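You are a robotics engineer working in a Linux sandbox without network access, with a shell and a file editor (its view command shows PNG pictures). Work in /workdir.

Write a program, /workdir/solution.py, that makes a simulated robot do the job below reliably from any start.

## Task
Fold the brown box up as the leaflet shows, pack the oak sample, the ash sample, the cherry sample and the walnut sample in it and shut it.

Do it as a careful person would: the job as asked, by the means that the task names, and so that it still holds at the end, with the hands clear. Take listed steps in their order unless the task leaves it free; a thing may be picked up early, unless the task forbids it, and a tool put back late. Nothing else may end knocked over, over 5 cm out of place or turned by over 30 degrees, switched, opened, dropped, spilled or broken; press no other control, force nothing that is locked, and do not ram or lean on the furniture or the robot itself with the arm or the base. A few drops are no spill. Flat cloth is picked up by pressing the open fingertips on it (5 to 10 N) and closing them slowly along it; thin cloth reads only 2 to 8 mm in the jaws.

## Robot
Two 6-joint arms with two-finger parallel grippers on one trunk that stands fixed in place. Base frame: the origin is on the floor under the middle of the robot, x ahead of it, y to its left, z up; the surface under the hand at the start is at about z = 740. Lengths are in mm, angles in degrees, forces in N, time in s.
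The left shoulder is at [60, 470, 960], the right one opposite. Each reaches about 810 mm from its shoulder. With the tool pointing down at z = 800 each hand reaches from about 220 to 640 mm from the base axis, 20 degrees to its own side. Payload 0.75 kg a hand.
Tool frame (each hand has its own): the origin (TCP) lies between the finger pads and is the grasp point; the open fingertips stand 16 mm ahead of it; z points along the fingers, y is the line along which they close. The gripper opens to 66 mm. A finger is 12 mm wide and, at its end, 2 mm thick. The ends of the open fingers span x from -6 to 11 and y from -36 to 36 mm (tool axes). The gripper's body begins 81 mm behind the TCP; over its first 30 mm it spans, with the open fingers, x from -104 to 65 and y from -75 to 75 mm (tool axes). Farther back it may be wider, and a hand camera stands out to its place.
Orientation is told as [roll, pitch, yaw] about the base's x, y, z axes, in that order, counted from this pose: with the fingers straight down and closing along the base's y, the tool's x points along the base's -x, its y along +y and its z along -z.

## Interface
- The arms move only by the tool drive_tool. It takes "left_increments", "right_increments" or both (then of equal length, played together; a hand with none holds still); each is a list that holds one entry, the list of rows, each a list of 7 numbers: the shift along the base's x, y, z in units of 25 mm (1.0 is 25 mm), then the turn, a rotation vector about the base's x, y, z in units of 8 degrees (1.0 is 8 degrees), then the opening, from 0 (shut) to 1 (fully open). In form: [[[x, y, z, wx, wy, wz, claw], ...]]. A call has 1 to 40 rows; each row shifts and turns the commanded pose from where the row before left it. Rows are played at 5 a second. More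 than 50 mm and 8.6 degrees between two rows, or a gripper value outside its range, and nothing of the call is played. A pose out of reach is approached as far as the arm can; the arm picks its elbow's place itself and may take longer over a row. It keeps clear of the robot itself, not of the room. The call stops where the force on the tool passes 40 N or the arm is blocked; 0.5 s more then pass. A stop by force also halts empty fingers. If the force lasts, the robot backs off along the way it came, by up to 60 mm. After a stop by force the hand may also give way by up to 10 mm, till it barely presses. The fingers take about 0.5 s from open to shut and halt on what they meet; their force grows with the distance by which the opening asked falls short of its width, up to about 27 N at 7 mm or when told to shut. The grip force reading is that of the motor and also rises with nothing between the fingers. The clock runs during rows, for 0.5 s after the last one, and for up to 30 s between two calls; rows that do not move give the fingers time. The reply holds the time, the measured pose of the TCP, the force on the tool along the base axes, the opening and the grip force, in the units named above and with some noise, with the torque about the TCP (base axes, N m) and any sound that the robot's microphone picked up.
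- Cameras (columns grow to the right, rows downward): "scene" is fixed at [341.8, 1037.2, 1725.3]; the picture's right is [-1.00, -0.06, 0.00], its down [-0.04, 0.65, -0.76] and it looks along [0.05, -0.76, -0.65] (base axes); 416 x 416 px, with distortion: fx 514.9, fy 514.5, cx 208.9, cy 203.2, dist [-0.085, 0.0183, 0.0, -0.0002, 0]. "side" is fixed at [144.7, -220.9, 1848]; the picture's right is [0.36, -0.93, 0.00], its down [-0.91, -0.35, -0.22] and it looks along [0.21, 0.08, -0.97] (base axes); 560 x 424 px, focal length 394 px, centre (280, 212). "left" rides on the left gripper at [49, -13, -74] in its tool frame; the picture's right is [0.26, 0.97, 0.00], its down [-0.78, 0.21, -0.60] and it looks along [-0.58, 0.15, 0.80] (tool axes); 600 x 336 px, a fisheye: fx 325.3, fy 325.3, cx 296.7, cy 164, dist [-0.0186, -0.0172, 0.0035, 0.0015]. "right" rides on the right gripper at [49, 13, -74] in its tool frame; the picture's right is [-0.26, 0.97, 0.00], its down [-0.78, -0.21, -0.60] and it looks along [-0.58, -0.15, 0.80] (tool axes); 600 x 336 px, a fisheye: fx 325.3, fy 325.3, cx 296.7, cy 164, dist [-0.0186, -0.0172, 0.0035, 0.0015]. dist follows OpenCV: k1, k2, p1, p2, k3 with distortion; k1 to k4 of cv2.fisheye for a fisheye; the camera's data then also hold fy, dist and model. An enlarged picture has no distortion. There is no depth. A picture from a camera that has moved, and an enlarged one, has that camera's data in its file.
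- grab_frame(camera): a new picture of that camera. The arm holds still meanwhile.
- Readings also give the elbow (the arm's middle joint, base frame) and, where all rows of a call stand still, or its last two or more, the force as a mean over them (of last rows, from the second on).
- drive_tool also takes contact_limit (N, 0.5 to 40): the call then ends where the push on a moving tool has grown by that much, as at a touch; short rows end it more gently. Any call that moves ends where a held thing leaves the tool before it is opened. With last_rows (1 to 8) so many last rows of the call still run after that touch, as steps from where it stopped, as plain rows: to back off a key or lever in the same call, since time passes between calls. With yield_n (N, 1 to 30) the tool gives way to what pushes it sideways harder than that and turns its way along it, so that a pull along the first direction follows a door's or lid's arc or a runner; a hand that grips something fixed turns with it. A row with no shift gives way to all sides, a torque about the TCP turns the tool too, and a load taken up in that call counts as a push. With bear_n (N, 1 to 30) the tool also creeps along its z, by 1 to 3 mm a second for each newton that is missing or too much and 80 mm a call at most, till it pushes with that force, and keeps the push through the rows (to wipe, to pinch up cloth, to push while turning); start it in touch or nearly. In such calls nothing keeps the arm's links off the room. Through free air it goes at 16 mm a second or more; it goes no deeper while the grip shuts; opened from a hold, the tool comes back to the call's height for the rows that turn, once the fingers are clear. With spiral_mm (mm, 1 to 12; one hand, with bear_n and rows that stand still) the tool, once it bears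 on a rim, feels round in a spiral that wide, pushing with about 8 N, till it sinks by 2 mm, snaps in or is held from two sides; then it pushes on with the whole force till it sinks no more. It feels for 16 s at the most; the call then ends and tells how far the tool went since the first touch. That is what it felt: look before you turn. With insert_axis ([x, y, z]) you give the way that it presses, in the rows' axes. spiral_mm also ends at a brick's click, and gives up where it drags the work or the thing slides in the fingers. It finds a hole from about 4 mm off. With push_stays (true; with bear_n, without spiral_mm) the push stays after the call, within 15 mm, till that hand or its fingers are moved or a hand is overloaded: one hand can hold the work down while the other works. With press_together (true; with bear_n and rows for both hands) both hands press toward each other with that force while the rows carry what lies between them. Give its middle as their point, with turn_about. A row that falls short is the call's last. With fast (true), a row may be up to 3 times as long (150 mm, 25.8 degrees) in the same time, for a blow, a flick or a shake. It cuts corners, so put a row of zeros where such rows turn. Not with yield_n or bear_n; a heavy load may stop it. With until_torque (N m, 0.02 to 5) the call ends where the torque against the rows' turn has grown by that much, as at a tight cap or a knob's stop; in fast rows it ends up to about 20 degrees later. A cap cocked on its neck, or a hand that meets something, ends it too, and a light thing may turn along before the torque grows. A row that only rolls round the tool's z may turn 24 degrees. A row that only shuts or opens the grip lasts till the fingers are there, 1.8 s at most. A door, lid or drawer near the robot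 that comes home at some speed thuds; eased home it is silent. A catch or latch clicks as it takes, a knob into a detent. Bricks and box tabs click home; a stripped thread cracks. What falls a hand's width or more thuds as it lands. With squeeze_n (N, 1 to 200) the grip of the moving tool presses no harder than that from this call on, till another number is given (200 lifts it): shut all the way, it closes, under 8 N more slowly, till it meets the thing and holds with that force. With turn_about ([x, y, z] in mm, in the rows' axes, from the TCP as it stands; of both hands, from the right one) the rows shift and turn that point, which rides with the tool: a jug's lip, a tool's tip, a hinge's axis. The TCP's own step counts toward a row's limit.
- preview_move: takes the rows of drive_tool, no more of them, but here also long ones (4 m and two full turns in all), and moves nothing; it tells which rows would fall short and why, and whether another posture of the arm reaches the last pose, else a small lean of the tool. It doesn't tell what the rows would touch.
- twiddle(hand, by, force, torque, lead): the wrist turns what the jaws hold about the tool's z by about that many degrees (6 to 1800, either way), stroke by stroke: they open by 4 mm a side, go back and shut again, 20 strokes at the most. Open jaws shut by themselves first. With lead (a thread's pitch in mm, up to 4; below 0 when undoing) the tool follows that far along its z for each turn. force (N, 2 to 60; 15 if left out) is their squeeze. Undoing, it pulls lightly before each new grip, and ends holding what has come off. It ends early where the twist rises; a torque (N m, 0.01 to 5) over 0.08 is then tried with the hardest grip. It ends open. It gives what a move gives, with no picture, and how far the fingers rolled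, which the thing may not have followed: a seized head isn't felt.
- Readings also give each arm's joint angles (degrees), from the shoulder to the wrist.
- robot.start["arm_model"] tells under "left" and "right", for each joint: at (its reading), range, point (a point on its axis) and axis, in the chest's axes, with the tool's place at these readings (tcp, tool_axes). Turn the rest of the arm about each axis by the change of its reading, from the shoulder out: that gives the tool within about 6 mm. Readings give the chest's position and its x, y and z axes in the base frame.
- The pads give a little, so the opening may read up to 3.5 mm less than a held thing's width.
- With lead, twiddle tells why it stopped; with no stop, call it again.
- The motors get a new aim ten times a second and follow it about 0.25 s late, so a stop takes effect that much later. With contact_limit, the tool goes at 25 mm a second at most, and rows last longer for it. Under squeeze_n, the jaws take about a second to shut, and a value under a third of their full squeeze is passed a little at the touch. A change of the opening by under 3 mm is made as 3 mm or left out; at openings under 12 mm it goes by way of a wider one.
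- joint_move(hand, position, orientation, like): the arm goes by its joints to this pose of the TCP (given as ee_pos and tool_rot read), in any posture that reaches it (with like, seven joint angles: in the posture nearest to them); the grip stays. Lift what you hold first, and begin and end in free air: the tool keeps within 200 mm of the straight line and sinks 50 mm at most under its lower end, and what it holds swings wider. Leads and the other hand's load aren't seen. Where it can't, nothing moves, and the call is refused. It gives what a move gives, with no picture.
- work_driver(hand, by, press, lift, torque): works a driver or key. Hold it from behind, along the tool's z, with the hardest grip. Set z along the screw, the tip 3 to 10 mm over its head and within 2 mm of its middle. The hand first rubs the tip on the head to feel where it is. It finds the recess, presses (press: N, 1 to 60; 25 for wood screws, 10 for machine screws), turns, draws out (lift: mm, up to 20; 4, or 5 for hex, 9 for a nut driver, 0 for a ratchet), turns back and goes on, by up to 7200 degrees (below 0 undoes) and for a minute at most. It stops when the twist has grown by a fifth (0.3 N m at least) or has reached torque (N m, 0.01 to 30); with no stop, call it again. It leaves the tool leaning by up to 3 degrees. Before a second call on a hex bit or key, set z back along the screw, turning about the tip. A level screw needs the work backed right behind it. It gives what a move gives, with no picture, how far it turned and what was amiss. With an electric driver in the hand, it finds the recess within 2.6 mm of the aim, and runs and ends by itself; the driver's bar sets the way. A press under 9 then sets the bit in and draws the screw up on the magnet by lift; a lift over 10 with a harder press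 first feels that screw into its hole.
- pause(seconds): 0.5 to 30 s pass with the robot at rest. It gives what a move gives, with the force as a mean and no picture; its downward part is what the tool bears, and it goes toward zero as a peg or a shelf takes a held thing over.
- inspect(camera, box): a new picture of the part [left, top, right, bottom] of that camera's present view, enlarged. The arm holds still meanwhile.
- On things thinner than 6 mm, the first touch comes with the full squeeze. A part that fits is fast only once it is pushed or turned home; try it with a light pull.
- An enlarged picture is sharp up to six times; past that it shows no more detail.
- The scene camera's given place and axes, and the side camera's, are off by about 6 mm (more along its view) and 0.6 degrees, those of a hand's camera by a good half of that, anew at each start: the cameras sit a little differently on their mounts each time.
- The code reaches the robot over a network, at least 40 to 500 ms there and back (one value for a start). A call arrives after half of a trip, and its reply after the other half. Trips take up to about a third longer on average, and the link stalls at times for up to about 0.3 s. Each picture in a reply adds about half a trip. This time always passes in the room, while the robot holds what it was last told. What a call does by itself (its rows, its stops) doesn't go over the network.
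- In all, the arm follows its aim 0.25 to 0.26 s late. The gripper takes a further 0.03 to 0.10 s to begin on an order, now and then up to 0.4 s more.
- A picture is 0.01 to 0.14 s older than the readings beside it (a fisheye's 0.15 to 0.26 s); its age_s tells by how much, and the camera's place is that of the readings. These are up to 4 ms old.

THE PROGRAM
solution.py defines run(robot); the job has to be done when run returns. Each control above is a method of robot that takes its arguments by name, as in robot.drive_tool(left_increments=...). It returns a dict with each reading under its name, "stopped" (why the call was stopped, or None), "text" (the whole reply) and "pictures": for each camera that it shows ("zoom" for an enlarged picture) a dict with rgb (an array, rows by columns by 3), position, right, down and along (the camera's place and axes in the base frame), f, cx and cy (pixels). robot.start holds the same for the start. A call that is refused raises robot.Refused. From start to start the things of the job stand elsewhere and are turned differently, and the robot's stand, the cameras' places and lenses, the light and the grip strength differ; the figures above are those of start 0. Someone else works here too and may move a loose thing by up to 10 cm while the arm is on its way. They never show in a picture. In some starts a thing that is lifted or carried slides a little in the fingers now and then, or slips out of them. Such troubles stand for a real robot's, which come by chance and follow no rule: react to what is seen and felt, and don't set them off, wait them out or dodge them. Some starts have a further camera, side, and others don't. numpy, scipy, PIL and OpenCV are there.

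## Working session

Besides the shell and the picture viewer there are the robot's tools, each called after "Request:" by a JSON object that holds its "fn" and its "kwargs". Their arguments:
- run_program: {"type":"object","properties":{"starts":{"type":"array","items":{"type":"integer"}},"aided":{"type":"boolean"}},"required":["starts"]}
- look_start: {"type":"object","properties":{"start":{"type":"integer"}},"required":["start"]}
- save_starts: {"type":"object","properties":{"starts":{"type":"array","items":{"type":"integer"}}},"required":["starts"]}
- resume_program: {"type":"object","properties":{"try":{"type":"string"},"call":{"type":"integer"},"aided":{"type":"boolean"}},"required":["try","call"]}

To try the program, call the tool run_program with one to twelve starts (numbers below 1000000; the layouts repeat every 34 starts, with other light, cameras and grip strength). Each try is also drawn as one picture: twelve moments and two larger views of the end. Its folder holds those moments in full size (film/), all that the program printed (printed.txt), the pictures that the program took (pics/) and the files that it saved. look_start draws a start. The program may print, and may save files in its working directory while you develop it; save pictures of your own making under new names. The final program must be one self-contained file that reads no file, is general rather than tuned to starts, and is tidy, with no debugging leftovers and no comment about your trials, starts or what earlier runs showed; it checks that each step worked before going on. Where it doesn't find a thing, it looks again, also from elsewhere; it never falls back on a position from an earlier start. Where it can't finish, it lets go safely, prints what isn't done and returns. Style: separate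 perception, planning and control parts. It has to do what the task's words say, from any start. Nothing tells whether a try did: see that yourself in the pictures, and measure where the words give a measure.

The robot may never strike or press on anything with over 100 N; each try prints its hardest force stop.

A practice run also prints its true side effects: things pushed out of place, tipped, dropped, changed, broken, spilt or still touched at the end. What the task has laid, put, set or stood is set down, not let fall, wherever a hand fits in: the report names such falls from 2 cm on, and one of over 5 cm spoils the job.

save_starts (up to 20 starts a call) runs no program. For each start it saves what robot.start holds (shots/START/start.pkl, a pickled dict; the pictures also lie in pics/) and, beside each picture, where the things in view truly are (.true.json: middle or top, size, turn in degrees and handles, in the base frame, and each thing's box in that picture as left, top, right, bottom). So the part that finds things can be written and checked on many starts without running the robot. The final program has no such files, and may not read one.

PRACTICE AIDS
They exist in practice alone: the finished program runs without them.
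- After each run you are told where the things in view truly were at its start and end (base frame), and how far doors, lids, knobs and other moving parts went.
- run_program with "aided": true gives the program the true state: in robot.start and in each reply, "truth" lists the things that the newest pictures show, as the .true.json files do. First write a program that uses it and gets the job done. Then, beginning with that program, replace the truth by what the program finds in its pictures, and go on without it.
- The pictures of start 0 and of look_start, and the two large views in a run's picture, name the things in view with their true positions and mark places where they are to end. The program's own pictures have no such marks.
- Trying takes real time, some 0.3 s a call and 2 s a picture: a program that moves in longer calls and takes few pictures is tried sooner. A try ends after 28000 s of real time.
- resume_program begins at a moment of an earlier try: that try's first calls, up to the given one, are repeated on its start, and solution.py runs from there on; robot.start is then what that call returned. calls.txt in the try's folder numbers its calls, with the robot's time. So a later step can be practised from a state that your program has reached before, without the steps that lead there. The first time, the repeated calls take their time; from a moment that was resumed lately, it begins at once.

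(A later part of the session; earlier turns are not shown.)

```bash
cd /workdir; cat src/50_control.py
```

```text
# ======================================================================================
# Control
# ======================================================================================

class Trouble(Exception):
    """A step did not come off."""


class Slipped(Trouble):
    """What a hand carried has left it."""


class Arm:
    """One arm. Turns true tool poses into orders that allow for its sag, friction and softness."""

    FRICTION = vec(0.2, 0.64, 0.34, 0.07, 0.0, 0.15)
    GIVE = np.degrees(1 / vec(46, 200, 190, 100, 90, 10.4))
    TRAIL = vec(0.25, 0.0, 0.0, 0.05, 0.45, 0.2)

    def __init__(self, hand, survey, reading):
        self.hand, self.survey = hand, survey
        self.note(reading)
        self.opening = min(OPENING, self.width)
        self.heading = np.zeros(6)
        self.goal = self.joints
        self.order = self.joints + self.sag(self.joints)
        self.aim = Aim(self.tool, self.opening)

    def note(self, reading):
        R = Rotation.from_euler("xyz", reading[self.hand + "_tool_rot"], degrees=True).as_matrix() @ TOOL_DOWN
        listed = np.delete(np.array(reading[self.hand + "_joint angles"], float), 2)
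        exact = arm_joints(self.hand, Pose(reading[self.hand + "_ee_pos"], R))
        self.joints = exact if exact is not None and np.abs(exact - listed).max() < 1 else listed
        self.width = reading[self.hand + "_gripper_width"]
        self.force = np.array(reading[self.hand + "_contact_force"], float)

    @property
    def tool(self):
        return arm_chain(self.hand, self.joints + self.survey.offsets(self.hand))[0]

    @property
    def astray(self):
        """How far the tool is from its aim."""
        return distance(self.tool, self.aim.tool)

    @property
    def pushing(self):
        return self.aim.push.any()

    @property
    def loaded(self):
        """Whether the jaws are shut on something as wide as a sample."""
        return self.opening == 0 and abs(self.width + 1.5 - SAMPLE[1]) < 5

    def sag(self, q):
        tool, _, points = arm_chain(self.hand, q)
        elbow, wrist, hand = (np.linalg.norm((p - points[0])[:2]) for p in (points[2], points[3], tool @ (-110 * Z)))
        return vec(0, -(0.9 * elbow + 0.9 * wrist + 1.9 * hand) / 1000, -0.2, 0, 0, 0)

    def bend(self, q, aim):
        """How far beyond the goal the joints have to be told to go, to push as wanted."""
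        tool, axes, points = arm_chain(self.hand, q)
        return self.GIVE * (np.cross(axes, (tool @ aim.at - points) / 1000) @ aim.push)

    def solve(self, tool):
        q = arm_joints(self.hand, tool)
        if q is None:
            raise Trouble(f"the {self.hand} hand cannot reach {np.round(tool.p)}")
        return q - self.survey.offsets(self.hand)

    def rows(self, aims):
        """Rows for drive_tool that pass through these aims, one row each."""
        rows = []
        for aim in aims:
            goal = self.solve(aim.tool)
            step = goal - self.goal
            self.heading = np.clip(self.heading + step / 0.15, -1, 1)
            order = goal + self.sag(goal) + self.FRICTION * self.heading + self.bend(goal, aim)
            rows.append(self.row(order + self.TRAIL * step * (aim is not aims[-1]), aim.opening))
            self.goal, self.aim = goal, aim
        return rows

    def row(self, order, opening):
        before, after = arm_chain(self.hand, self.order)[0], arm_chain(self.hand, order)[0]
        shift, spin = after.p - before.p, turn_between(before.R, after.R)
        share = min(1.0, 49.5 / max(np.linalg.norm(shift), 1e-9), 8.5 / max(np.linalg.norm(spin), 1e-9))
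        if share < 1:
            order = arm_joints(self.hand, nudged(before, share * np.r_[shift, spin]))
        self.order, self.opening = order, opening
        return [float(v) for v in (*(share * shift / 25), *(share * spin / 8), np.clip(opening / OPENING, 0, 1))]

    def anchor(self, trust=1.0):
        """At rest, the joints show where the standing order truly lies, given that the push is as planned."""
        shown = self.joints + self.sag(self.joints) + self.FRICTION * self.heading + self.bend(self.joints, self.aim)
        self.order = self.order + trust * (shown - self.order)
        self.goal = self.joints

    def halted(self):
        """After a stop, the arm is told to stay where it stands, and pushes no more."""
        self.heading, self.aim = np.zeros(6), Aim(self.tool, self.opening)
        self.anchor()


class Rig:
    """Both arms and the cameras."""

    def __init__(self, robot):
        self.robot, self.survey = robot, Survey()
        self.arms = {hand: Arm(hand, self.survey, robot.start) for hand in SHOULDER}
        self.reply, self.clicks = robot.start, 0

    def play(self, ways, rest=1, carrying=False, **options):
        """Plays a list of aims for each arm that is to move, together."""
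        count = max(len(aims) for aims in ways.values()) + rest
        ways = {arm: aims + [aims[-1].copy() for _ in range(count - len(aims))] for arm, aims in ways.items()}
        done = 0
        while done < count:
            standing = {arm: arm.aim for arm in self.arms.values() if arm not in ways}
            self.drive({arm: arm.rows(aims[done:done + 40]) for arm, aims in ways.items()}, **options)
            stop = self.reply["stopped"]
            if not stop:
                if "out of reach" in self.reply["text"] and max(arm.astray for arm in ways) > 30:
                    for arm in ways:
                        arm.halted()
                    raise Trouble("a pose is out of reach")
                done += 40
                continue
            for arm in self.arms.values():
                arm.halted()
            pressing_on = {arm: arm.rows([aim, aim.copy()]) for arm, aim in standing.items() if aim.push.any()}
            if pressing_on:
                self.drive(pressing_on)
            if "left the tool" not in stop:
                raise Trouble(stop)
            if carrying:
                raise Slipped("a sample slipped from the fingers")
            row = re.search(r"row (\d+)", stop)
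            done += max(1, int(row.group(1)) - 1) if row else 40

    def drive(self, rows, **options):
        self.reply = self.robot.drive_tool(**{arm.hand + "_increments": [r] for arm, r in rows.items()}, **options)
        self.clicks += sum(line.count("click") for line in self.reply["text"].splitlines() if "heard" in line)
        for arm in self.arms.values():
            arm.note(self.reply)

    def move(self, arm, *aims, speed=1.0, **options):
        self.play({arm: straight(arm.aim, aims, speed)}, **options)

    def settle(self, arm, **options):
        """Takes out what is left of the error, in free air."""
        for _ in range(3):
            if arm.astray < 2:
                return
            arm.anchor(0.75)
            self.play({arm: [arm.aim]}, **options)

    def travel(self, goals, least=95.0, **options):
        """Takes hands through free air to these aims, over the box and at least so high over the table."""
        ways = {}
        for arm, aim in goals.items():
            if arm.pushing:
                self.lift(arm, 30)
            height = clearance(self.survey.box, self.survey.angles, arm.tool.p, aim.tool.p, least)
            ways[arm] = detour(arm.hand, arm.aim, aim, height)
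        self.play(ways, rest=2, **options)
        for arm in goals:
            arm.anchor()

    def lift(self, arm, by):
        """Stops pushing and goes straight up."""
        free = arm.aim.copy(push=(0, 0, 0))
        self.move(arm, free, free.copy(shift=by * Z), speed=1.5, rest=0)

    def grip(self, arm, opening, rest=2, **options):
        self.play({arm: [arm.aim.copy(opening=opening)]}, rest=rest, **options)

    def let_go(self):
        """Sets down what a hand still carries, and takes both hands up, off the work."""
        for arm in self.arms.values():
            if arm.loaded:
                with suppress(Trouble):
                    self.move(arm, arm.aim.copy(shift=(TABLE_Z + 22 - arm.tool.p[2]) * Z), contact_limit=10)
            with suppress(Trouble):
                self.move(arm, arm.aim.copy(opening=max(arm.opening, min(arm.width + 14, OPENING)), push=(0, 0, 0)), squeeze_n=200)
                self.lift(arm, max(TABLE_Z + 110 - arm.tool.p[2], 10))

    def look(self, camera):
        picture = self.robot.grab_frame(camera=camera)["pictures"][camera]
        return View(picture, camera, self.arms[camera].joints if camera in self.arms else None)
```

```bash
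cd /workdir; cat src/60_job.py
```

```text
# ======================================================================================
# The job
# ======================================================================================

class Scout:
    """Moves the cameras about and keeps track of the box and the samples."""

    def __init__(self, rig):
        self.rig, self.survey = rig, rig.survey
        self.cameras = [name for name in ("scene", "side") if name in rig.robot.start["pictures"]]
        self.samples, self.chart, self.fixed = {}, None, None

    def arm_at(self, point):
        return self.rig.arms["left" if point[1] > 0 else "right"]

    def look_at(self, points, distance=280, **turns):
        """Each hand takes a picture of the point on its side."""
        goals = {}
        for point in points:
            arm = self.arm_at(point)
            goals[arm] = viewing(point, facing(arm.hand, point, **turns), distance)
        self.rig.travel(goals)
        return [self.rig.look(arm.hand) for arm in goals]

    def overview(self):
        """Pictures of both ends of the table, and from the fixed cameras."""
        views = []
        for x, y, lean in ((540, 330, 0), (400, 480, -15)):
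            views += self.look_at([vec(x, y, TABLE_Z), vec(x, -y, TABLE_Z)], 330, lean=lean)
        return views + [self.rig.look(name) for name in self.cameras]

    def ends(self):
        """Points near the two ends of the blank, one for each hand to look at."""
        ends = sorted(self.survey.box @ [(0, 220, 0), (0, -110, 0)], key=lambda point: -point[1])
        return [np.clip(ends[0], (340, 150, 0), (400, 300, 1e3)), np.clip(ends[1], (340, -300, 0), (400, -150, 1e3))]

    def explore(self):
        """Finds the blank and the samples, and learns from the blank how far the arms' readings are off."""
        start = self.rig.robot.start["pictures"]
        views = [View(start[name], name) for name in self.cameras]
        views += [View(start[hand], hand, arm.joints) for hand, arm in self.rig.arms.items()]
        self.survey.unsettle(25, 5, find_blank(views)[0])
        fitted = [self.survey.absorb(view) for view in views]
        for distance, lean, tilt, spin in ((300, -15, 0, 0), (260, 0, -20, -75), (260, 0, 20, 75), (280, -25, -25, 0)):
            for view in self.look_at(self.ends(), distance, lean=lean, tilt=tilt, spin=spin):
                fitted.append(self.survey.absorb(view))
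                views.append(view)
        views += self.overview()
        self.chart = Chart(views, self.survey)
        blocks = self.chart.blocks()
        if len(blocks) < 4:
            raise Trouble("not all samples are to be seen")
        self.samples = self.chart.named(blocks[:4])
        movable = self.chart.covered(work_zone(self.survey.box, self.survey.box)[:-1] + self.outlines())
        bare = cv2.morphologyEx(np.uint8(self.chart.bare), cv2.MORPH_CLOSE, np.ones((5, 5))) > 0
        self.fixed = ~bare & (self.chart.room(movable) > 20)

    def outlines(self, but=None):
        return [pose @ SAMPLE_CORNERS for name, pose in self.samples.items() if name != but]

    def see_box(self, arm, mm=3.0, degrees=1.0):
        """Measures the box's place anew, from where the hand is."""
        self.survey.unsettle(mm, degrees)
        return self.survey.absorb(self.rig.look(arm.hand))

    def see_blank(self):
        self.survey.unsettle(10, 3)
        return [self.survey.absorb(view) for view in self.look_at(self.ends(), lean=-10)]

    def search(self):
        """Looks all over the table for the samples that are not packed yet."""
        blocks = Chart(self.overview(), self.survey).blocks(0.55)
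        gaps = [[np.linalg.norm(block.p - pose.p) for block in blocks] for pose in self.samples.values()]
        names = list(self.samples)
        for i, j in zip(*linear_sum_assignment(np.square(gaps))):
            self.samples[names[i]] = blocks[j]

    def see_sample(self, name):
        """Hovers over a sample and measures its pose. Gives the arm that did."""
        for _ in range(4):
            guess = self.samples[name]
            arm = self.arm_at(guess.p)
            self.rig.travel({arm: sample_view(arm.hand, guess)})
            view = self.rig.look(arm.hand)
            others = [pose for other, pose in self.samples.items() if other != name]
            blocks = [block for block in Chart([view], self.survey).blocks(0.5)
                      if all(np.linalg.norm(block.p - other.p) > 35 for other in others)]
            block = min(blocks, key=lambda block: np.linalg.norm(block.p - guess.p), default=None)
            pose = block and np.linalg.norm(block.p - guess.p) < 160 and fit_sample(view, self.survey.camera(view), block)
            if not pose:
                self.search()
                continue
            self.samples[name] = pose
            if np.linalg.norm(pose.p - guess.p) < 25 and abs(wrap(2 * (pose.yaw - guess.yaw))) < 50:
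                return arm
        raise Trouble(f"the {name} sample is not to be seen")


class Packer:
    """Handles the samples."""

    def __init__(self, rig, scout):
        self.rig, self.scout, self.survey = rig, scout, rig.survey
        self.slots = [vec(x, y, CARD) for x in (31, -31) for y in (46, -32)]

    def slide(self, arm, name):
        """Slides a sample to where the hand can take it."""
        rig, scout, box = self.rig, self.scout, self.survey.box
        blocked = scout.fixed | scout.chart.covered(scout.outlines(name) + work_zone(box, box)[:-1])
        aims = slide_into_reach(scout.chart, arm.hand, scout.samples[name], blocked)
        rig.travel({arm: aims[0].copy(push=(0, 0, 0), shift=15 * Z)}, 60)
        rig.move(arm, aims[0].copy(push=aims[0].push * Z))
        rig.play({arm: aims}, rest=2)
        rig.lift(arm, 40)
        scout.samples[name] = scout.samples[name].shifted(aims[-1].tool.p - aims[0].tool.p)

    def reach_for(self, name):
        """Hovers over a sample, having slid it into reach if need be. Gives the arm and its grip."""
        for _ in range(4):
            arm = self.scout.see_sample(name)
            aim = gripping_aim(arm.hand, self.scout.samples[name])
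            if aim:
                return arm, aim
            self.slide(arm, name)
        raise Trouble(f"the {name} sample does not come into reach")

    def take(self, name):
        """Grips a sample and lifts it off the table. Gives the arm."""
        rig = self.rig
        for _ in range(4):
            arm, aim = self.reach_for(name)
            rig.travel({arm: aim.copy(shift=80 * Z)}, 80)
            rig.move(arm, aim.copy(shift=24 * Z), speed=1.5)
            rig.settle(arm)
            rig.move(arm, aim)
            if arm.astray < 8:
                rig.grip(arm, 0, squeeze_n=200)
                if abs(arm.width + 1.5 - SAMPLE[1]) < 4:
                    rig.move(arm, arm.aim.copy(shift=30 * Z), carrying=True, rest=0)
                    return arm
                rig.grip(arm, OPENING)
            rig.lift(arm, 40)
        raise Trouble(f"the {name} sample cannot be gripped")

    def set_down(self, arm, aim):
        rig = self.rig
        rig.settle(arm, carrying=True)
        rig.move(arm, aim.copy(opening=0, shift=4 * Z), aim.copy(opening=0, push=-5 * Z), speed=0.7, carrying=True)
        rig.grip(arm, 56)
        rig.lift(arm, 55)

    def shift(self, name, carry):
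        """Takes a sample and has it carried somewhere; finds and takes it again if it slips."""
        for _ in range(4):
            try:
                return carry(self.take(name), name)
            except Slipped:
                arm = self.scout.arm_at(self.scout.samples[name].p)
                self.scout.samples[name] = on_table(*arm.tool.p[:2], Pose(R=arm.tool.R).yaw)
                self.rig.grip(arm, OPENING)
        raise Trouble(f"the {name} sample keeps slipping")

    def make_room(self):
        """Brings all samples within reach and out of the blank's way."""
        scout, chart, box = self.scout, self.scout.chart, self.survey.box
        zone = chart.covered(work_zone(box, working_place(box)))

        def park(arm, name):
            place = parking_place(chart, arm.hand, scout.samples[name], scout.fixed | zone | chart.covered(scout.outlines(name)))
            aim = gripping_aim(arm.hand, place, 0)
            self.rig.travel({arm: aim.copy(shift=30 * Z)}, 38, carrying=True)
            self.set_down(arm, aim)
            scout.samples[name] = place

        for name in scout.samples:
            if not gripping_aim(scout.arm_at(scout.samples[name].p).hand, scout.samples[name]):
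                self.reach_for(name)
            if chart.room(zone)[chart.covered([scout.samples[name] @ SAMPLE_CORNERS])].min() < 28:
                self.shift(name, park)

    def stow(self, arm, name):
        """Carries the held sample into the box and sets it down on the free place nearest to that arm's end."""
        rig, box = self.rig, self.survey.box
        end = np.sign((box.inverse() @ SHOULDER[arm.hand])[1])
        slot = max(self.slots, key=lambda slot: end * slot[1])
        aim = fingertip(slot + 8 * Z, leaning(upright(end * Y), end * Y, GRIP_LEAN), 0).placed(box)
        height = clearance(box, self.survey.angles, arm.tool.p, box @ slot, 85)
        entry = [aim.copy(shift=box.R @ vec(0, 170, height - 11))] if end > 0 else []
        entry.append(aim.copy(shift=70 * Z))
        rig.travel({arm: entry[0]}, 80, carrying=True)
        rig.move(arm, *entry[1:], aim.copy(shift=28 * Z), carrying=True)
        self.set_down(arm, aim)
        self.slots = [other for other in self.slots if other is not slot]
        del self.scout.samples[name]
        rig.move(arm, *[aim.copy(opening=OPENING) for aim in reversed(entry)], speed=1.5)
        rig.look(arm.hand)
        rig.travel({arm: standing_by(arm.hand)})

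    def pack(self, name):
        self.shift(name, self.stow)


class Folder:
    """Folds the box. The fore hand works at its front, the aft hand at its lid; one holds while the other folds."""

    def __init__(self, rig, scout):
        self.rig, self.scout, self.survey = rig, scout, rig.survey
        self.angles = self.survey.angles

    @property
    def aft(self):
        return self.scout.arm_at(self.survey.box.R[:, 1])

    @property
    def fore(self):
        return self.scout.arm_at(-self.survey.box.R[:, 1])

    def move(self, arm, *aims, **options):
        """Like the rig's, with the aims in the box's frame."""
        self.rig.move(arm, *[aim.placed(self.survey.box) for aim in aims], **options)

    def travel(self, arm, aim):
        self.rig.travel({arm: aim.placed(self.survey.box)})

    def withdraw(self, arm, *by):
        free = arm.aim.copy(push=(0, 0, 0))
        self.rig.move(arm, free, free.copy(shift=self.survey.box.R @ by), speed=1.5, rest=0)

    def hold(self, arm, spot, toward, lean, press):
        """Presses the box down on the table."""
        self.travel(arm, pressing(spot, toward, lean, 22))
        self.move(arm, pressing(spot, toward, lean, 3))
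        self.rig.settle(arm)
        self.move(arm, pressing(spot, toward, lean, 0, press))

    def hold_roll(self):
        self.hold(self.fore, vec(0, -88, WALL), -Y, 45, 15)

    def lay_out(self):
        """Drags the blank to the working place with a fingertip of each hand."""
        rig, way, gain = self.rig, np.inf, 1.0
        for tries in range(8):
            self.scout.see_blank()
            box = self.survey.box
            place = working_place(box)
            if np.linalg.norm(box.p - place.p) < 8 + tries and abs(wrap(box.yaw - place.yaw)) < 2.5 + tries / 4:
                return
            way, before = distance(box, place), way
            gain = min(gain / max(1 - way / before, 0.3), 1 + 50 / way)
            frames = [between(box, place, gain * t) for t in (0, *eased(2.1 + gain * way / 13))]
            ways = {self.fore: dragging_aims(self.fore.hand, frames, (-80, -50)),
                    self.aft: dragging_aims(self.aft.hand, frames, (270, 230, 200))}
            rig.travel({arm: aims[0].copy(push=(0, 0, 0), shift=12 * Z) for arm, aims in ways.items()})
            rig.play({arm: straight(arm.aim, [aims[0].copy(push=aims[0].push * Z)]) for arm, aims in ways.items()})
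            rig.play(ways, rest=2)
            self.survey.unsettle(10, 3, place)
            rig.play({arm: straight(arm.aim, [arm.aim.copy(push=(0, 0, 0), shift=up * Z) for up in (0, 15)]) for arm in ways})
        raise Trouble("the blank does not come to its place")

    def nip(self, arm, fold, top):
        """Gets a flat panel off the table: pinches it between its crease and its edge and rolls the hand."""
        rig, level = self.rig, -3.5
        self.travel(arm, fold.nip(level, fold.span, lift=40, out=7))
        for _ in range(4):
            self.scout.see_box(arm)
            self.move(arm, fold.nip(level, fold.span, lift=4, out=7))
            rig.settle(arm)
            self.move(arm, fold.nip(level, fold.span, out=7, press=6),
                      fold.nip(level, fold.span, out=-1, press=6, inward=6), speed=0.6)
            self.move(arm, fold.nip(level, fold.span, press=22, inward=5), rest=0)
            self.move(arm, fold.nip(level, fold.span, press=22, inward=5).copy(opening=fold.width - 10), rest=0, squeeze_n=10)
            for rolls, speed in (((level, 3), 0.2), (np.linspace(3, top, 6), 0.8)):
                width = max(arm.width + 2, fold.width)
                self.move(arm, *[fold.nip(roll, width, press=22, inward=5).copy(opening=fold.width - 10) for roll in rolls],
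                          speed=speed, rest=2)
            held = arm.width > fold.width - 4
            self.move(arm, fold.nip(top, OPENING, press=6), fold.nip(top / 2, OPENING, press=6),
                      fold.nip(0, OPENING, press=3), fold.nip(0, OPENING, lift=2), rest=0)
            if held:
                return
            self.move(arm, fold.nip(0, OPENING, lift=40, out=7))
        raise Trouble(f"the {fold.name} does not come off the table")

    def sweep(self, arm, fold, top, dwell):
        """Gets a fingertip under a nipped panel and folds it well over, so that it keeps part of the angle."""
        self.move(arm, fold.foot(6), fold.foot(6, 5), fold.foot(-2, 5, 6), speed=0.6)
        self.move(arm, *[fold.behind(angle) for angle in np.linspace(12, top - 18, 16)])
        arm.anchor()
        self.move(arm, *[fold.behind(angle) for angle in np.linspace(top - 18, top, 7)], rest=5 * dwell, speed=0.5)
        back = 0.6 * top - 12
        self.move(arm, *[fold.behind(angle, effort=max(0, angle - back - 15) / (top - back))
                         for angle in np.linspace(top, back, 8)], speed=1.3)
        self.rig.lift(arm, 55)

    def fold_up(self, arm, fold, nip, top, dwell, stays):
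        self.nip(arm, fold, nip)
        self.sweep(arm, fold, top, dwell)
        self.angles[fold.name] = stays
        self.rig.look(arm.hand)

    def fold_ear(self, arm, side, end, top):
        self.travel(arm, ear_aim(side, end, -38).copy(shift=55 * Z))
        self.scout.see_box(arm)
        self.move(arm, *[ear_aim(side, end, angle) for angle in np.linspace(-38, top, 13)], speed=0.8, rest=20)
        self.move(arm, *[ear_aim(side, end, angle, 0) for angle in np.linspace(top, 50, 6)],
                  ear_aim(side, end, 50, 0).copy(shift=50 * Z), speed=1.2)
        self.angles[("back ear" if end > 0 else "front ear") + TAG[side]] = 85 if end > 0 else 78
        self.rig.look(arm.hand)

    def raise_sides(self):
        self.hold(self.aft, vec(0, 72, 0), Y, 42, 20)
        for side in (1, -1):
            self.fold_up(self.fore, side_fold(side, -55), 27, 146, 6, 86)
            self.angles.update({end + TAG[side]: -12 for end in ("front ear", "back ear")})

    def fold_front_ears(self):
        arm = self.fore
        for side, top in ((1, 143), (-1, 136)):
            self.fold_ear(arm, side, -1, top)
        for fold in (side_fold(-1, -20), side_fold(1, -20)):
            self.travel(arm, fold.behind(66, effort=0).copy(shift=30 * Z))
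            self.move(arm, fold.behind(66, effort=0), fold.behind(80, effort=0), fold.behind(93, effort=0.5), speed=0.7, rest=3)
            self.move(arm, fold.behind(70, effort=0), fold.behind(70, effort=0).copy(shift=35 * Z))

    def curl_front(self):
        """Lifts the inner wall and bends the top's outer crease well over, while the front wall stays low."""
        rig, arm = self.rig, self.fore
        self.nip(arm, Fold("inner wall", vec(0, -148.5, 0), -Y, 48.1, 170, at_front(0), 12), 30)
        self.move(arm, *[fingertip(vec(0, y, z), at_front(35), OPENING, -Y, push)
                         for y, z, push in ((-204, 6, 0 * Z), (-204, 0, -3 * Z), (-191, 0, 3 * (Y - Z)))], speed=0.6)
        self.move(arm, scooping_aim(5, 9, 8, 1), scooping_aim(20, 12, 10, 1.5), scooping_aim(36, 13, 10, 1.5), speed=0.6)
        self.move(arm, scooping_aim(22, 8, 6), scooping_aim(12, 4, 4), scooping_aim(10, 4, 4, gap=22))
        rig.lift(arm, 45)
        behind = leading_aim(14, 5, 5, 20, gap=12)
        self.move(arm, behind.copy(shift=45 * Z), behind, squeeze_n=200)
        rig.settle(arm)
        self.move(arm, leading_aim(14, 5, 5, 20, (1, 0)), leading_aim(25, 10, 9, 20, (2.5, 0)),
                  leading_aim(33, 18, 15, 20, (3, -1.5)), leading_aim(36, 30, 20, 30, (2.5, -1.5)), speed=0.5)
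        self.move(arm, leading_aim(39, 44, 21, 40, (2, -1.5)), leading_aim(43, 56, 21, 50, (1.5, -2)), speed=0.5)
        self.move(arm, curling_aim(30, 58, 26, 4), curling_aim(18, 70, 26, 4), speed=0.5)
        self.move(arm, curling_aim(17, 88, 24, 4), speed=0.4)
        self.move(arm, curling_aim(15, 100, 22, 4), speed=0.4, rest=5)
        self.move(arm, curling_aim(15, 75, 16, 1), curling_aim(15, 58, 12, 0, gap=8), speed=0.6)
        rig.lift(arm, 75)
        self.angles.update(front=13, top=62, inner=12)
        rig.look(arm.hand)

    def lock_front(self):
        """Raises the front wall, rolls the inner wall over the ears and presses its tabs into the slots."""
        rig, arm = self.rig, self.fore
        first = raising_aim(13, 0, gap=14)
        self.move(arm, first.copy(shift=vec(0, -25, 80)), first.copy(shift=vec(0, -12, 18)), first.copy(shift=3 * Z))
        rig.settle(arm)
        for angles in ((13, 22, 32, 42), (52, 62), (70, 78), (86,)):
            self.move(arm, *[raising_aim(angle) for angle in angles], speed=0.5)
        for way in ((56, 14, 0, 9, 43), (60, 15, 1), (75, 20, 5), (72, 36, 7), (70, 50, 7), (70, 65, 6), (72, 80, 4), (74, 95, 3)):
            self.move(arm, folding_aim(*way), speed=0.5)
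        for _ in range(3):
            self.move(arm, pinching_aim(11, 24, -7), speed=0.7, rest=0)
            self.move(arm, pinching_aim(11, 0, -7), rest=2)
            self.move(arm, pinching_aim(12, 0, 9), speed=0.5, rest=2)
            if arm.width < 11:
                break
        self.move(arm, pinching_aim(12, 0, 8, 15), pinching_aim(11, 0, -7, 19), speed=0.5, rest=4)
        self.move(arm, pinching_aim(11, 0, -7), pinching_aim(11, 18, -7), speed=0.7)
        rig.grip(arm, 35)
        rig.lift(arm, 60)
        self.angles.update({name: 89.5 for name in ("side+", "side-", "front", "top", "inner", "front ear+", "front ear-")})
        above = fingertip(vec(0, -86.5, 62), upright(-Y), OPENING)
        self.travel(arm, above)
        rig.settle(arm)
        for press in (8, 16, 24):
            self.move(arm, above.copy(shift=-9 * Z, push=-press * Z), rest=2)
        rig.lift(arm, 60)
        rig.look(arm.hand)

    def crease_lid(self):
        """Folds the lid's wings and flap, while the lid still lies on the table."""
        wings = [Fold("wing" + TAG[side], vec(side * 82, 245, 0), side * X, 42.2, 161, upright(-Y)) for side in (1, -1)]
        self.rig.lift(self.aft, 60)
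        self.travel(self.aft, wings[0].nip(0, 60, lift=80))
        self.hold(self.fore, vec(0, 150, 0), -Y, 45, 20)
        for wing in wings:
            self.fold_up(self.aft, wing, 24, 165, 5, 96)
        self.fold_up(self.aft, Fold("flap", vec(0, 314.6, 0), Y, 41.6, 155, upright(-X)), 24, 95, 0, 45)
        self.rig.lift(self.fore, 70)

    def fold_back_ears(self):
        self.hold_roll()
        for side in (1, -1):
            self.fold_ear(self.aft, side, 1, 143)
        self.rig.lift(self.aft, 20)

    def swing(self, start, top, flip):
        """Gets two fingertips behind the raised lid and swings it up with the back wall."""
        self.travel(self.aft, swinging_aim(start, flip).copy(shift=45 * opening_out(start + 8)))
        self.move(self.aft, *[swinging_aim(angle, flip) for angle in np.linspace(start, 62, 8)], speed=1.2)
        self.move(self.aft, *[swinging_aim(angle, flip) for angle in np.linspace(62, top, 10)])

    def raise_back(self):
        """Lifts the lid by its flap, then folds the back wall up against the ears."""
        rig, arm = self.rig, self.aft
        self.travel(arm, lifting_aim(0, 40, 70))
        rig.lift(self.fore, 40)
        self.hold(self.fore, vec(0, -45, 0), -Y, 10, 14)
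        self.scout.see_box(arm)
        self.move(arm, lifting_aim(0, 40))
        rig.settle(arm)
        rig.grip(arm, 0, squeeze_n=200)
        self.move(arm, *[lifting_aim(angle, 0) for angle in np.linspace(0, 54, 8)], rest=15)
        self.move(arm, *[lifting_aim(angle, 0) for angle in np.linspace(54, 22, 5)], speed=1.3, rest=0)
        self.move(arm, lifting_aim(22, 50), lifting_aim(22, 50, 45))
        self.angles["back"] = 18
        rig.look(arm.hand)
        self.swing(6.5, 100, 1)
        rig.robot.pause(seconds=5)
        self.move(arm, *[swinging_aim(angle).copy(push=(0, 0, 0)) for angle in np.linspace(100, 25, 12)],
                  swinging_aim(25).copy(push=(0, 0, 0), shift=45 * opening_out(33)), speed=1.4)
        self.angles["back"] = 35
        self.withdraw(arm, 0, 70, 40)
        rig.lift(self.fore, 80)
        self.travel(self.fore, viewing(vec(0, 0, 0), upright(-Y), 260))
        self.scout.see_box(self.fore)
        rig.travel({arm: standing_by(arm.hand) for arm in (self.fore, self.aft)})

    def shut(self):
        """Swings the lid down, tucks its flap in behind the front wall and presses it home."""
        rig, aft, fore = self.rig, self.aft, self.fore
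        self.travel(fore, viewing(vec(0, 0, 0), upright(-Y), 260))
        self.scout.see_box(fore)
        self.hold_roll()
        self.swing(22, 134, -1)
        self.withdraw(fore, 0, -80, 60)
        self.move(aft, *[swinging_aim(angle, -1) for angle in np.linspace(134, 155, 5)], speed=0.7)
        if aft.astray > 9:
            raise Trouble("the lid's wings do not go in")
        self.angles.update(back=88, lid=67)
        self.travel(fore, tucking_aim(25, 40, gap=25).copy(shift=vec(0, -70, 20)))
        self.move(fore, tucking_aim(25, 40, gap=25), tucking_aim(25, 40, gap=8))
        rig.settle(fore)
        self.move(fore, tucking_aim(25, 40), tucking_aim(22, 46), speed=0.7)
        if fore.astray > 12:
            raise Trouble("the fingers miss the flap")
        self.withdraw(aft, 0, 60, 10)
        self.move(aft, backstop_aim(112, 75), backstop_aim(108, 8), backstop_aim(95, 6), speed=1.3)
        rig.settle(aft)
        self.move(aft, backstop_aim(95, 0, 3), backstop_aim(95, 0, 14), speed=0.7)
        box = self.survey.box
        self.survey.unsettle(0, 0, box.shifted(box.R @ Y * ((box.inverse() @ (aft.tool @ aft.aim.at))[1] - 94.5)))
        self.move(fore, tucking_aim(21, 60), tucking_aim(19.5, 75), tucking_aim(19, 90), speed=0.6)
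        fore.anchor()
        self.move(fore, tucking_aim(18, 103), speed=0.6)
        self.move(fore, tucking_aim(13, 101, 26), speed=0.5)
        self.move(fore, tucking_aim(8, 95, 17), speed=0.5)
        self.move(fore, tucking_aim(6, 45, 12), tucking_aim(0, 0, 9).copy(push=-4 * Z), speed=0.6, rest=25)
        self.move(fore, tucking_aim(0, 0, 9, gap=5), tucking_aim(0, 0, 9, gap=70))
        self.move(aft, backstop_aim(95, 0), backstop_aim(110, 10), backstop_aim(130, 120), speed=1.5)
        self.angles.update({"back": 89, "lid": 91, "flap": 88, "wing+": 92, "wing-": 92})
        self.travel(fore, viewing(vec(0, 0, 0), upright(-Y), 260))
        self.scout.see_box(fore)


def plan(rig):
    """The steps, each with what is left undone without it."""
    scout = Scout(rig)
    folder, packer = Folder(rig, scout), Packer(rig, scout)
    return [("finding the box and the samples", scout.explore),
            ("making room", packer.make_room),
            ("laying the blank out", folder.lay_out),
            ("raising the sides", folder.raise_sides),
            ("folding the front ears", folder.fold_front_ears),
            ("curling the front wall", folder.curl_front),
            ("locking its tabs", folder.lock_front),
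            ("folding the lid's wings and flap", folder.crease_lid),
            ("folding the back ears", folder.fold_back_ears),
            ("raising the back wall", folder.raise_back),
            *[(f"packing the {name} sample", partial(packer.pack, name)) for name in ("oak", "ash", "cherry", "walnut")],
            ("shutting the box", folder.shut)]


def run(robot):
    rig = Rig(robot)
    steps = plan(rig)
    for index, (_, step) in enumerate(steps):
        try:
            step()
        except (Trouble, robot.Refused) as trouble:
            print(f"Stopped: {trouble}. Not done: " + ", ".join(what for what, _ in steps[index:]) + ".")
            break
```

```bash
cd /workdir; cat exp/lib2.py exp/mk2.py; cat sum.sh log.sh dry.sh; ls exp
```

```text
import builtins, signal, pickle, base64, traceback, sys, zlib, time
np.set_printoptions(precision=1, suppress=True, linewidth=200)
def _dog(*a): raise SystemExit('watchdog')
signal.signal(signal.SIGALRM,_dog); signal.alarm(3000)
def print(*a):
    with open('out.txt','a') as f: builtins.print(*a,file=f)
def _tag():
    f=sys._getframe(2); names=[]
    while f:
        n=f.f_code.co_name
        if n not in ('move','travel','play','_logged','<listcomp>','<dictcomp>','run','<module>','shift','look_at') and 'self' in f.f_locals and type(f.f_locals['self']).__name__ in ('Rig','Folder','Packer','Scout'): names.append(n)
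        f=f.f_back
    return '<'.join(names[:2])
def angles(r,mirror=False):
    T=r.get('truth',[])
    return ' '.join(f"{''.join(w[0] for w in t['name'].split()[2:])}={t['now']:.0f}" for t in T if 'now' in t and abs(t['now'])>1)
def boxerr(rig,r):
    for t in r.get('truth',[]):
        if t['name']=='brown box':
            B=rig.survey.box; d=B.R.T@(np.array(t['centre'])-B.p); return f"B({d[0]:.0f},{d[1]:.0f},{wrap(t['yaw']-B.yaw):.0f}{'/t%s'%t['tilt'] if t.get('tilt') else ''})"
    return ''
def samples(r): return ' '.join(f"{t['name'][:3]}{[int(x) for x in t['centre']]}{t['yaw']:.0f}/{t.get('tilt')}" for t in r.get('truth',[]) if t['name'].endswith('sample') and 'goal' not in t['name'])
def _i(v): return '['+' '.join(f'{x:.0f}' for x in v)+']'
def st(rig,tag,*arms):
    B=rig.survey.box.inverse(); s=f"{rig.reply['clock']:.0f} {tag}"
    for a in arms: s+=f" {a.hand[0].upper()}{_i(B@(a.tool@a.aim.at))} e{_i(B.R@(a.tool@a.aim.at-a.aim.tool@a.aim.at))} F{_i(B.R@a.force)} w{a.width:.0f}"
    print(s,angles(rig.reply),boxerr(rig,rig.reply),' '.join(l[:80] for l in rig.reply.get('text','').split('\n') if 'heard' in l.lower() or 'short' in l.lower()),samples(rig.reply) if any(k in tag for k in ('stow','take','slide','set_down','park')) else '')
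_play,_drive,_look,_absorb=Rig.play,Rig.drive,Rig.look,Survey.absorb
def _logged(self,ways,*a,**k):
    try: _play(self,ways,*a,**k)
    finally: st(self,_tag(),*ways)
def _drove(self,rows,**k):
    _drive(self,rows,**k)
    with open('log.pkl','ab') as f: pickle.dump(({h:dict(order=a.order,goal=a.goal,heading=a.heading,joints=a.joints,push=a.aim.push,at=a.aim.at,moved=a in rows) for h,a in self.arms.items()},{a:v for a,v in self.reply.items() if a!='pictures'},self.survey.state),f)
    if self.reply['stopped'] or 'out of reach' in self.reply['text']: print('STOP',self.reply['stopped'],[l[:200] for l in self.reply['text'].split('\n') if 'reach' in l])
def _looked(self,camera):
    r=self.robot.grab_frame(camera=camera); v=View(r['pictures'][camera],camera,self.arms[camera].joints if camera in self.arms else None)
    with open('looks.pkl','ab') as f: pickle.dump(dict(tag=_tag(),name=camera,joints=v.joints,clock=self.reply['clock'],state=self.survey.state.copy(),spread=self.survey.spread.copy(),angles=dict(self.survey.angles),truth=r.get('truth'),position=v.pose.p),f)
    global _last; _last=(self,r)
    return v
_last=None
def _absorbed(self,view,*a,**k):
    self.quality=(0,0,0,0); before=self.state[36:].copy(); ok=_absorb(self,view,*a,**k)
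    print('  see',view.name,ok,np.array(self.quality),self.state[36:],self.state[36:]-before,boxerr(*_last) if _last else ''); return ok
_anchor=Arm.anchor
def _anchored(self):
    before=self.order.copy(); _anchor(self)
    with open('anchors.pkl','ab') as f: pickle.dump(dict(hand=self.hand,before=before,after=self.order,heading=self.heading,joints=self.joints,push=self.aim.push,force=self.force,tag=_tag(),by=sys._getframe(1).f_code.co_name),f)
Arm.anchor=_anchored
Rig.play,Rig.drive,Rig.look,Survey.absorb=_logged,_drove,_looked,_absorbed
def dump(rig,scout,packer,index):
    c=scout.chart
    s=dict(index=index,survey=rig.survey.__dict__,samples={n:(p.p,p.R) for n,p in scout.samples.items()},scout={k:v for k,v in scout.__dict__.items() if k not in ('rig','survey','samples','chart')},bare=c and c.bare,
        packer={k:v for k,v in packer.__dict__.items() if k not in ('rig','survey','scout')},
        arms={h:dict(order=a.order,goal=a.goal,heading=a.heading,opening=a.opening,aim=(a.aim.tool.p,a.aim.tool.R,a.aim.opening,a.aim.push,a.aim.at)) for h,a in rig.arms.items()})
    rig.reply=rig.robot.pause(seconds=0.5)
    builtins.print('CMD',index,rig.reply['clock'],base64.b64encode(zlib.compress(pickle.dumps(s))).decode(),file=open('state.txt','a'))
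def run(robot):
    t0=time.time(); first=0
    if STATE: robot.start=dict(robot.pause(seconds=0.5),pictures={})
    rig=Rig(robot)
    if STATE:
        s=pickle.loads(zlib.decompress(base64.b64decode(STATE[min(STATE,key=lambda t:abs(t+0.8-robot.start['clock']))]))); rig.survey.__dict__.update(s['survey']); first=s['index']
    steps=plan(rig); scout,packer=steps[0][1].__self__,steps[1][1].__self__
    if STATE:
        for h,a in rig.arms.items():
            d=s['arms'][h]; p,R,*rest=d.pop('aim'); a.__dict__.update(d); a.aim=Aim(Pose(p,R),*rest)
        scout.__dict__.update(s['scout']); packer.__dict__.update(s['packer']); scout.samples={n:Pose(*v) for n,v in s['samples'].items()}
        scout.chart=Chart([],rig.survey); scout.chart.bare=s['bare']
    for index,(what,step) in enumerate(steps):
        if not first<=index<=LAST: continue
        if index>first: dump(rig,scout,packer,index)
        print(f'== {index} {what} real {time.time()-t0:.0f}',samples(rig.reply))
        try: step()
        except Exception as e:
            print('FAILED',index,what,repr(e),'' if isinstance(e,Trouble) else traceback.format_exc()); break
        if index==0: print('offsets',rig.survey.state[:6],rig.survey.state[12:18],{n:_i(p.p[:2]) for n,p in scout.samples.items()})
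    r=robot.grab_frame(camera='scene')
    print(f"END real {time.time()-t0:.0f} clock {rig.reply['clock']:.0f}",angles(r),samples(r))
"""mk2.py [last] [RUN START[,START] INDEX]: dev build; with RUN: to be resumed before step INDEX"""
import sys,glob,os
state={}; last=int(sys.argv[1]) if len(sys.argv)>1 else 99
if len(sys.argv)>2:
  for st in sys.argv[3].split(','):
    d=glob.glob(f'/workdir/runs/{int(sys.argv[2]):03d}_start{st}')[0]
    L=[l for l in open(d+'/state.txt') if l.split()[1]==sys.argv[4]][-1].split()
    t=float(L[2]); state[t]=L[3]
    calls=[l.split() for l in open(d+'/calls.txt')]
    c=min((c for c in calls if c[0].isdigit()),key=lambda c:abs(float(c[1])-t+0.1))
    print('resume',d.split('/')[-1],c[:2],t)
open('/workdir/solution.py','w').write(''.join(open(f).read() for f in sorted(glob.glob('/workdir/src/*.py')))+f'STATE={state!r}\nLAST={last}\n'+open('/workdir/exp/lib2.py').read()+(open(os.environ['EXTRA']).read() if 'EXTRA' in os.environ else ''))
# sum.sh RUN: step summary of all starts of a run
date +%H:%M; for d in /workdir/runs/$(printf %03d $1)_*; do echo "$(basename $d): $(grep -c . $d/out.txt) lines; last step: $(grep '^==' $d/out.txt | tail -1 | cut -c1-50)"; grep "FAILED\|^END\|^STOP" $d/out.txt | cut -c1-250; done
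# log.sh RUN START FROM TO [exclude]
awk -v a=$3 -v b=$4 '/^== /{s=$2} s>=a&&s<=b' /workdir/runs/$(printf %03d $1)_start$2/out.txt | grep -v "${5:-^xxx}" | sed 's/\b[lr]s=\(89\|90\)//g; s/\b[lr]fe=\(89\|90\)//g; s/\b[lr]be=-\?[0-3]\b//g; s/  */ /g; s/\[ /[/g' | cut -c1-${W:-170}
(timeout 550 python3 -u exp/dry2.py 0-16 $1 > /tmp/d1.txt 2>&1 &) ; timeout 550 python3 -u exp/dry2.py 17-33 $1 > /tmp/d2.txt 2>&1; for i in $(seq 100); do pgrep -f dry2.py >/dev/null || break; sleep 1; done; cat /tmp/d1.txt /tmp/d2.txt | sed 's/array//g; s/[()]//g; s/\., */ /g; s/\.\]/]/g' | grep -v "^   time" | uniq | tr -d '\n' | sed 's/layout/\n/g; s/  */ /g'
ang.py
ang1.py
dev.py
dry.py
dry2.py
e1.py
e10.py
e11.py
e12.py
e13.py
e14.py
e15.py
e16.py
e17.py
e18.py
e19.py
e2.py
e20.py
e20d.py
e21.py
e3.py
e4.py
e5.py
e6.py
e7.py
e8.py
e9.py
fric.py
lib0.py
lib1.py
lib2.py
mk.py
mk2.py
mont.py
moved.py
pnp.py
steps.py
t.py
x1.py
```

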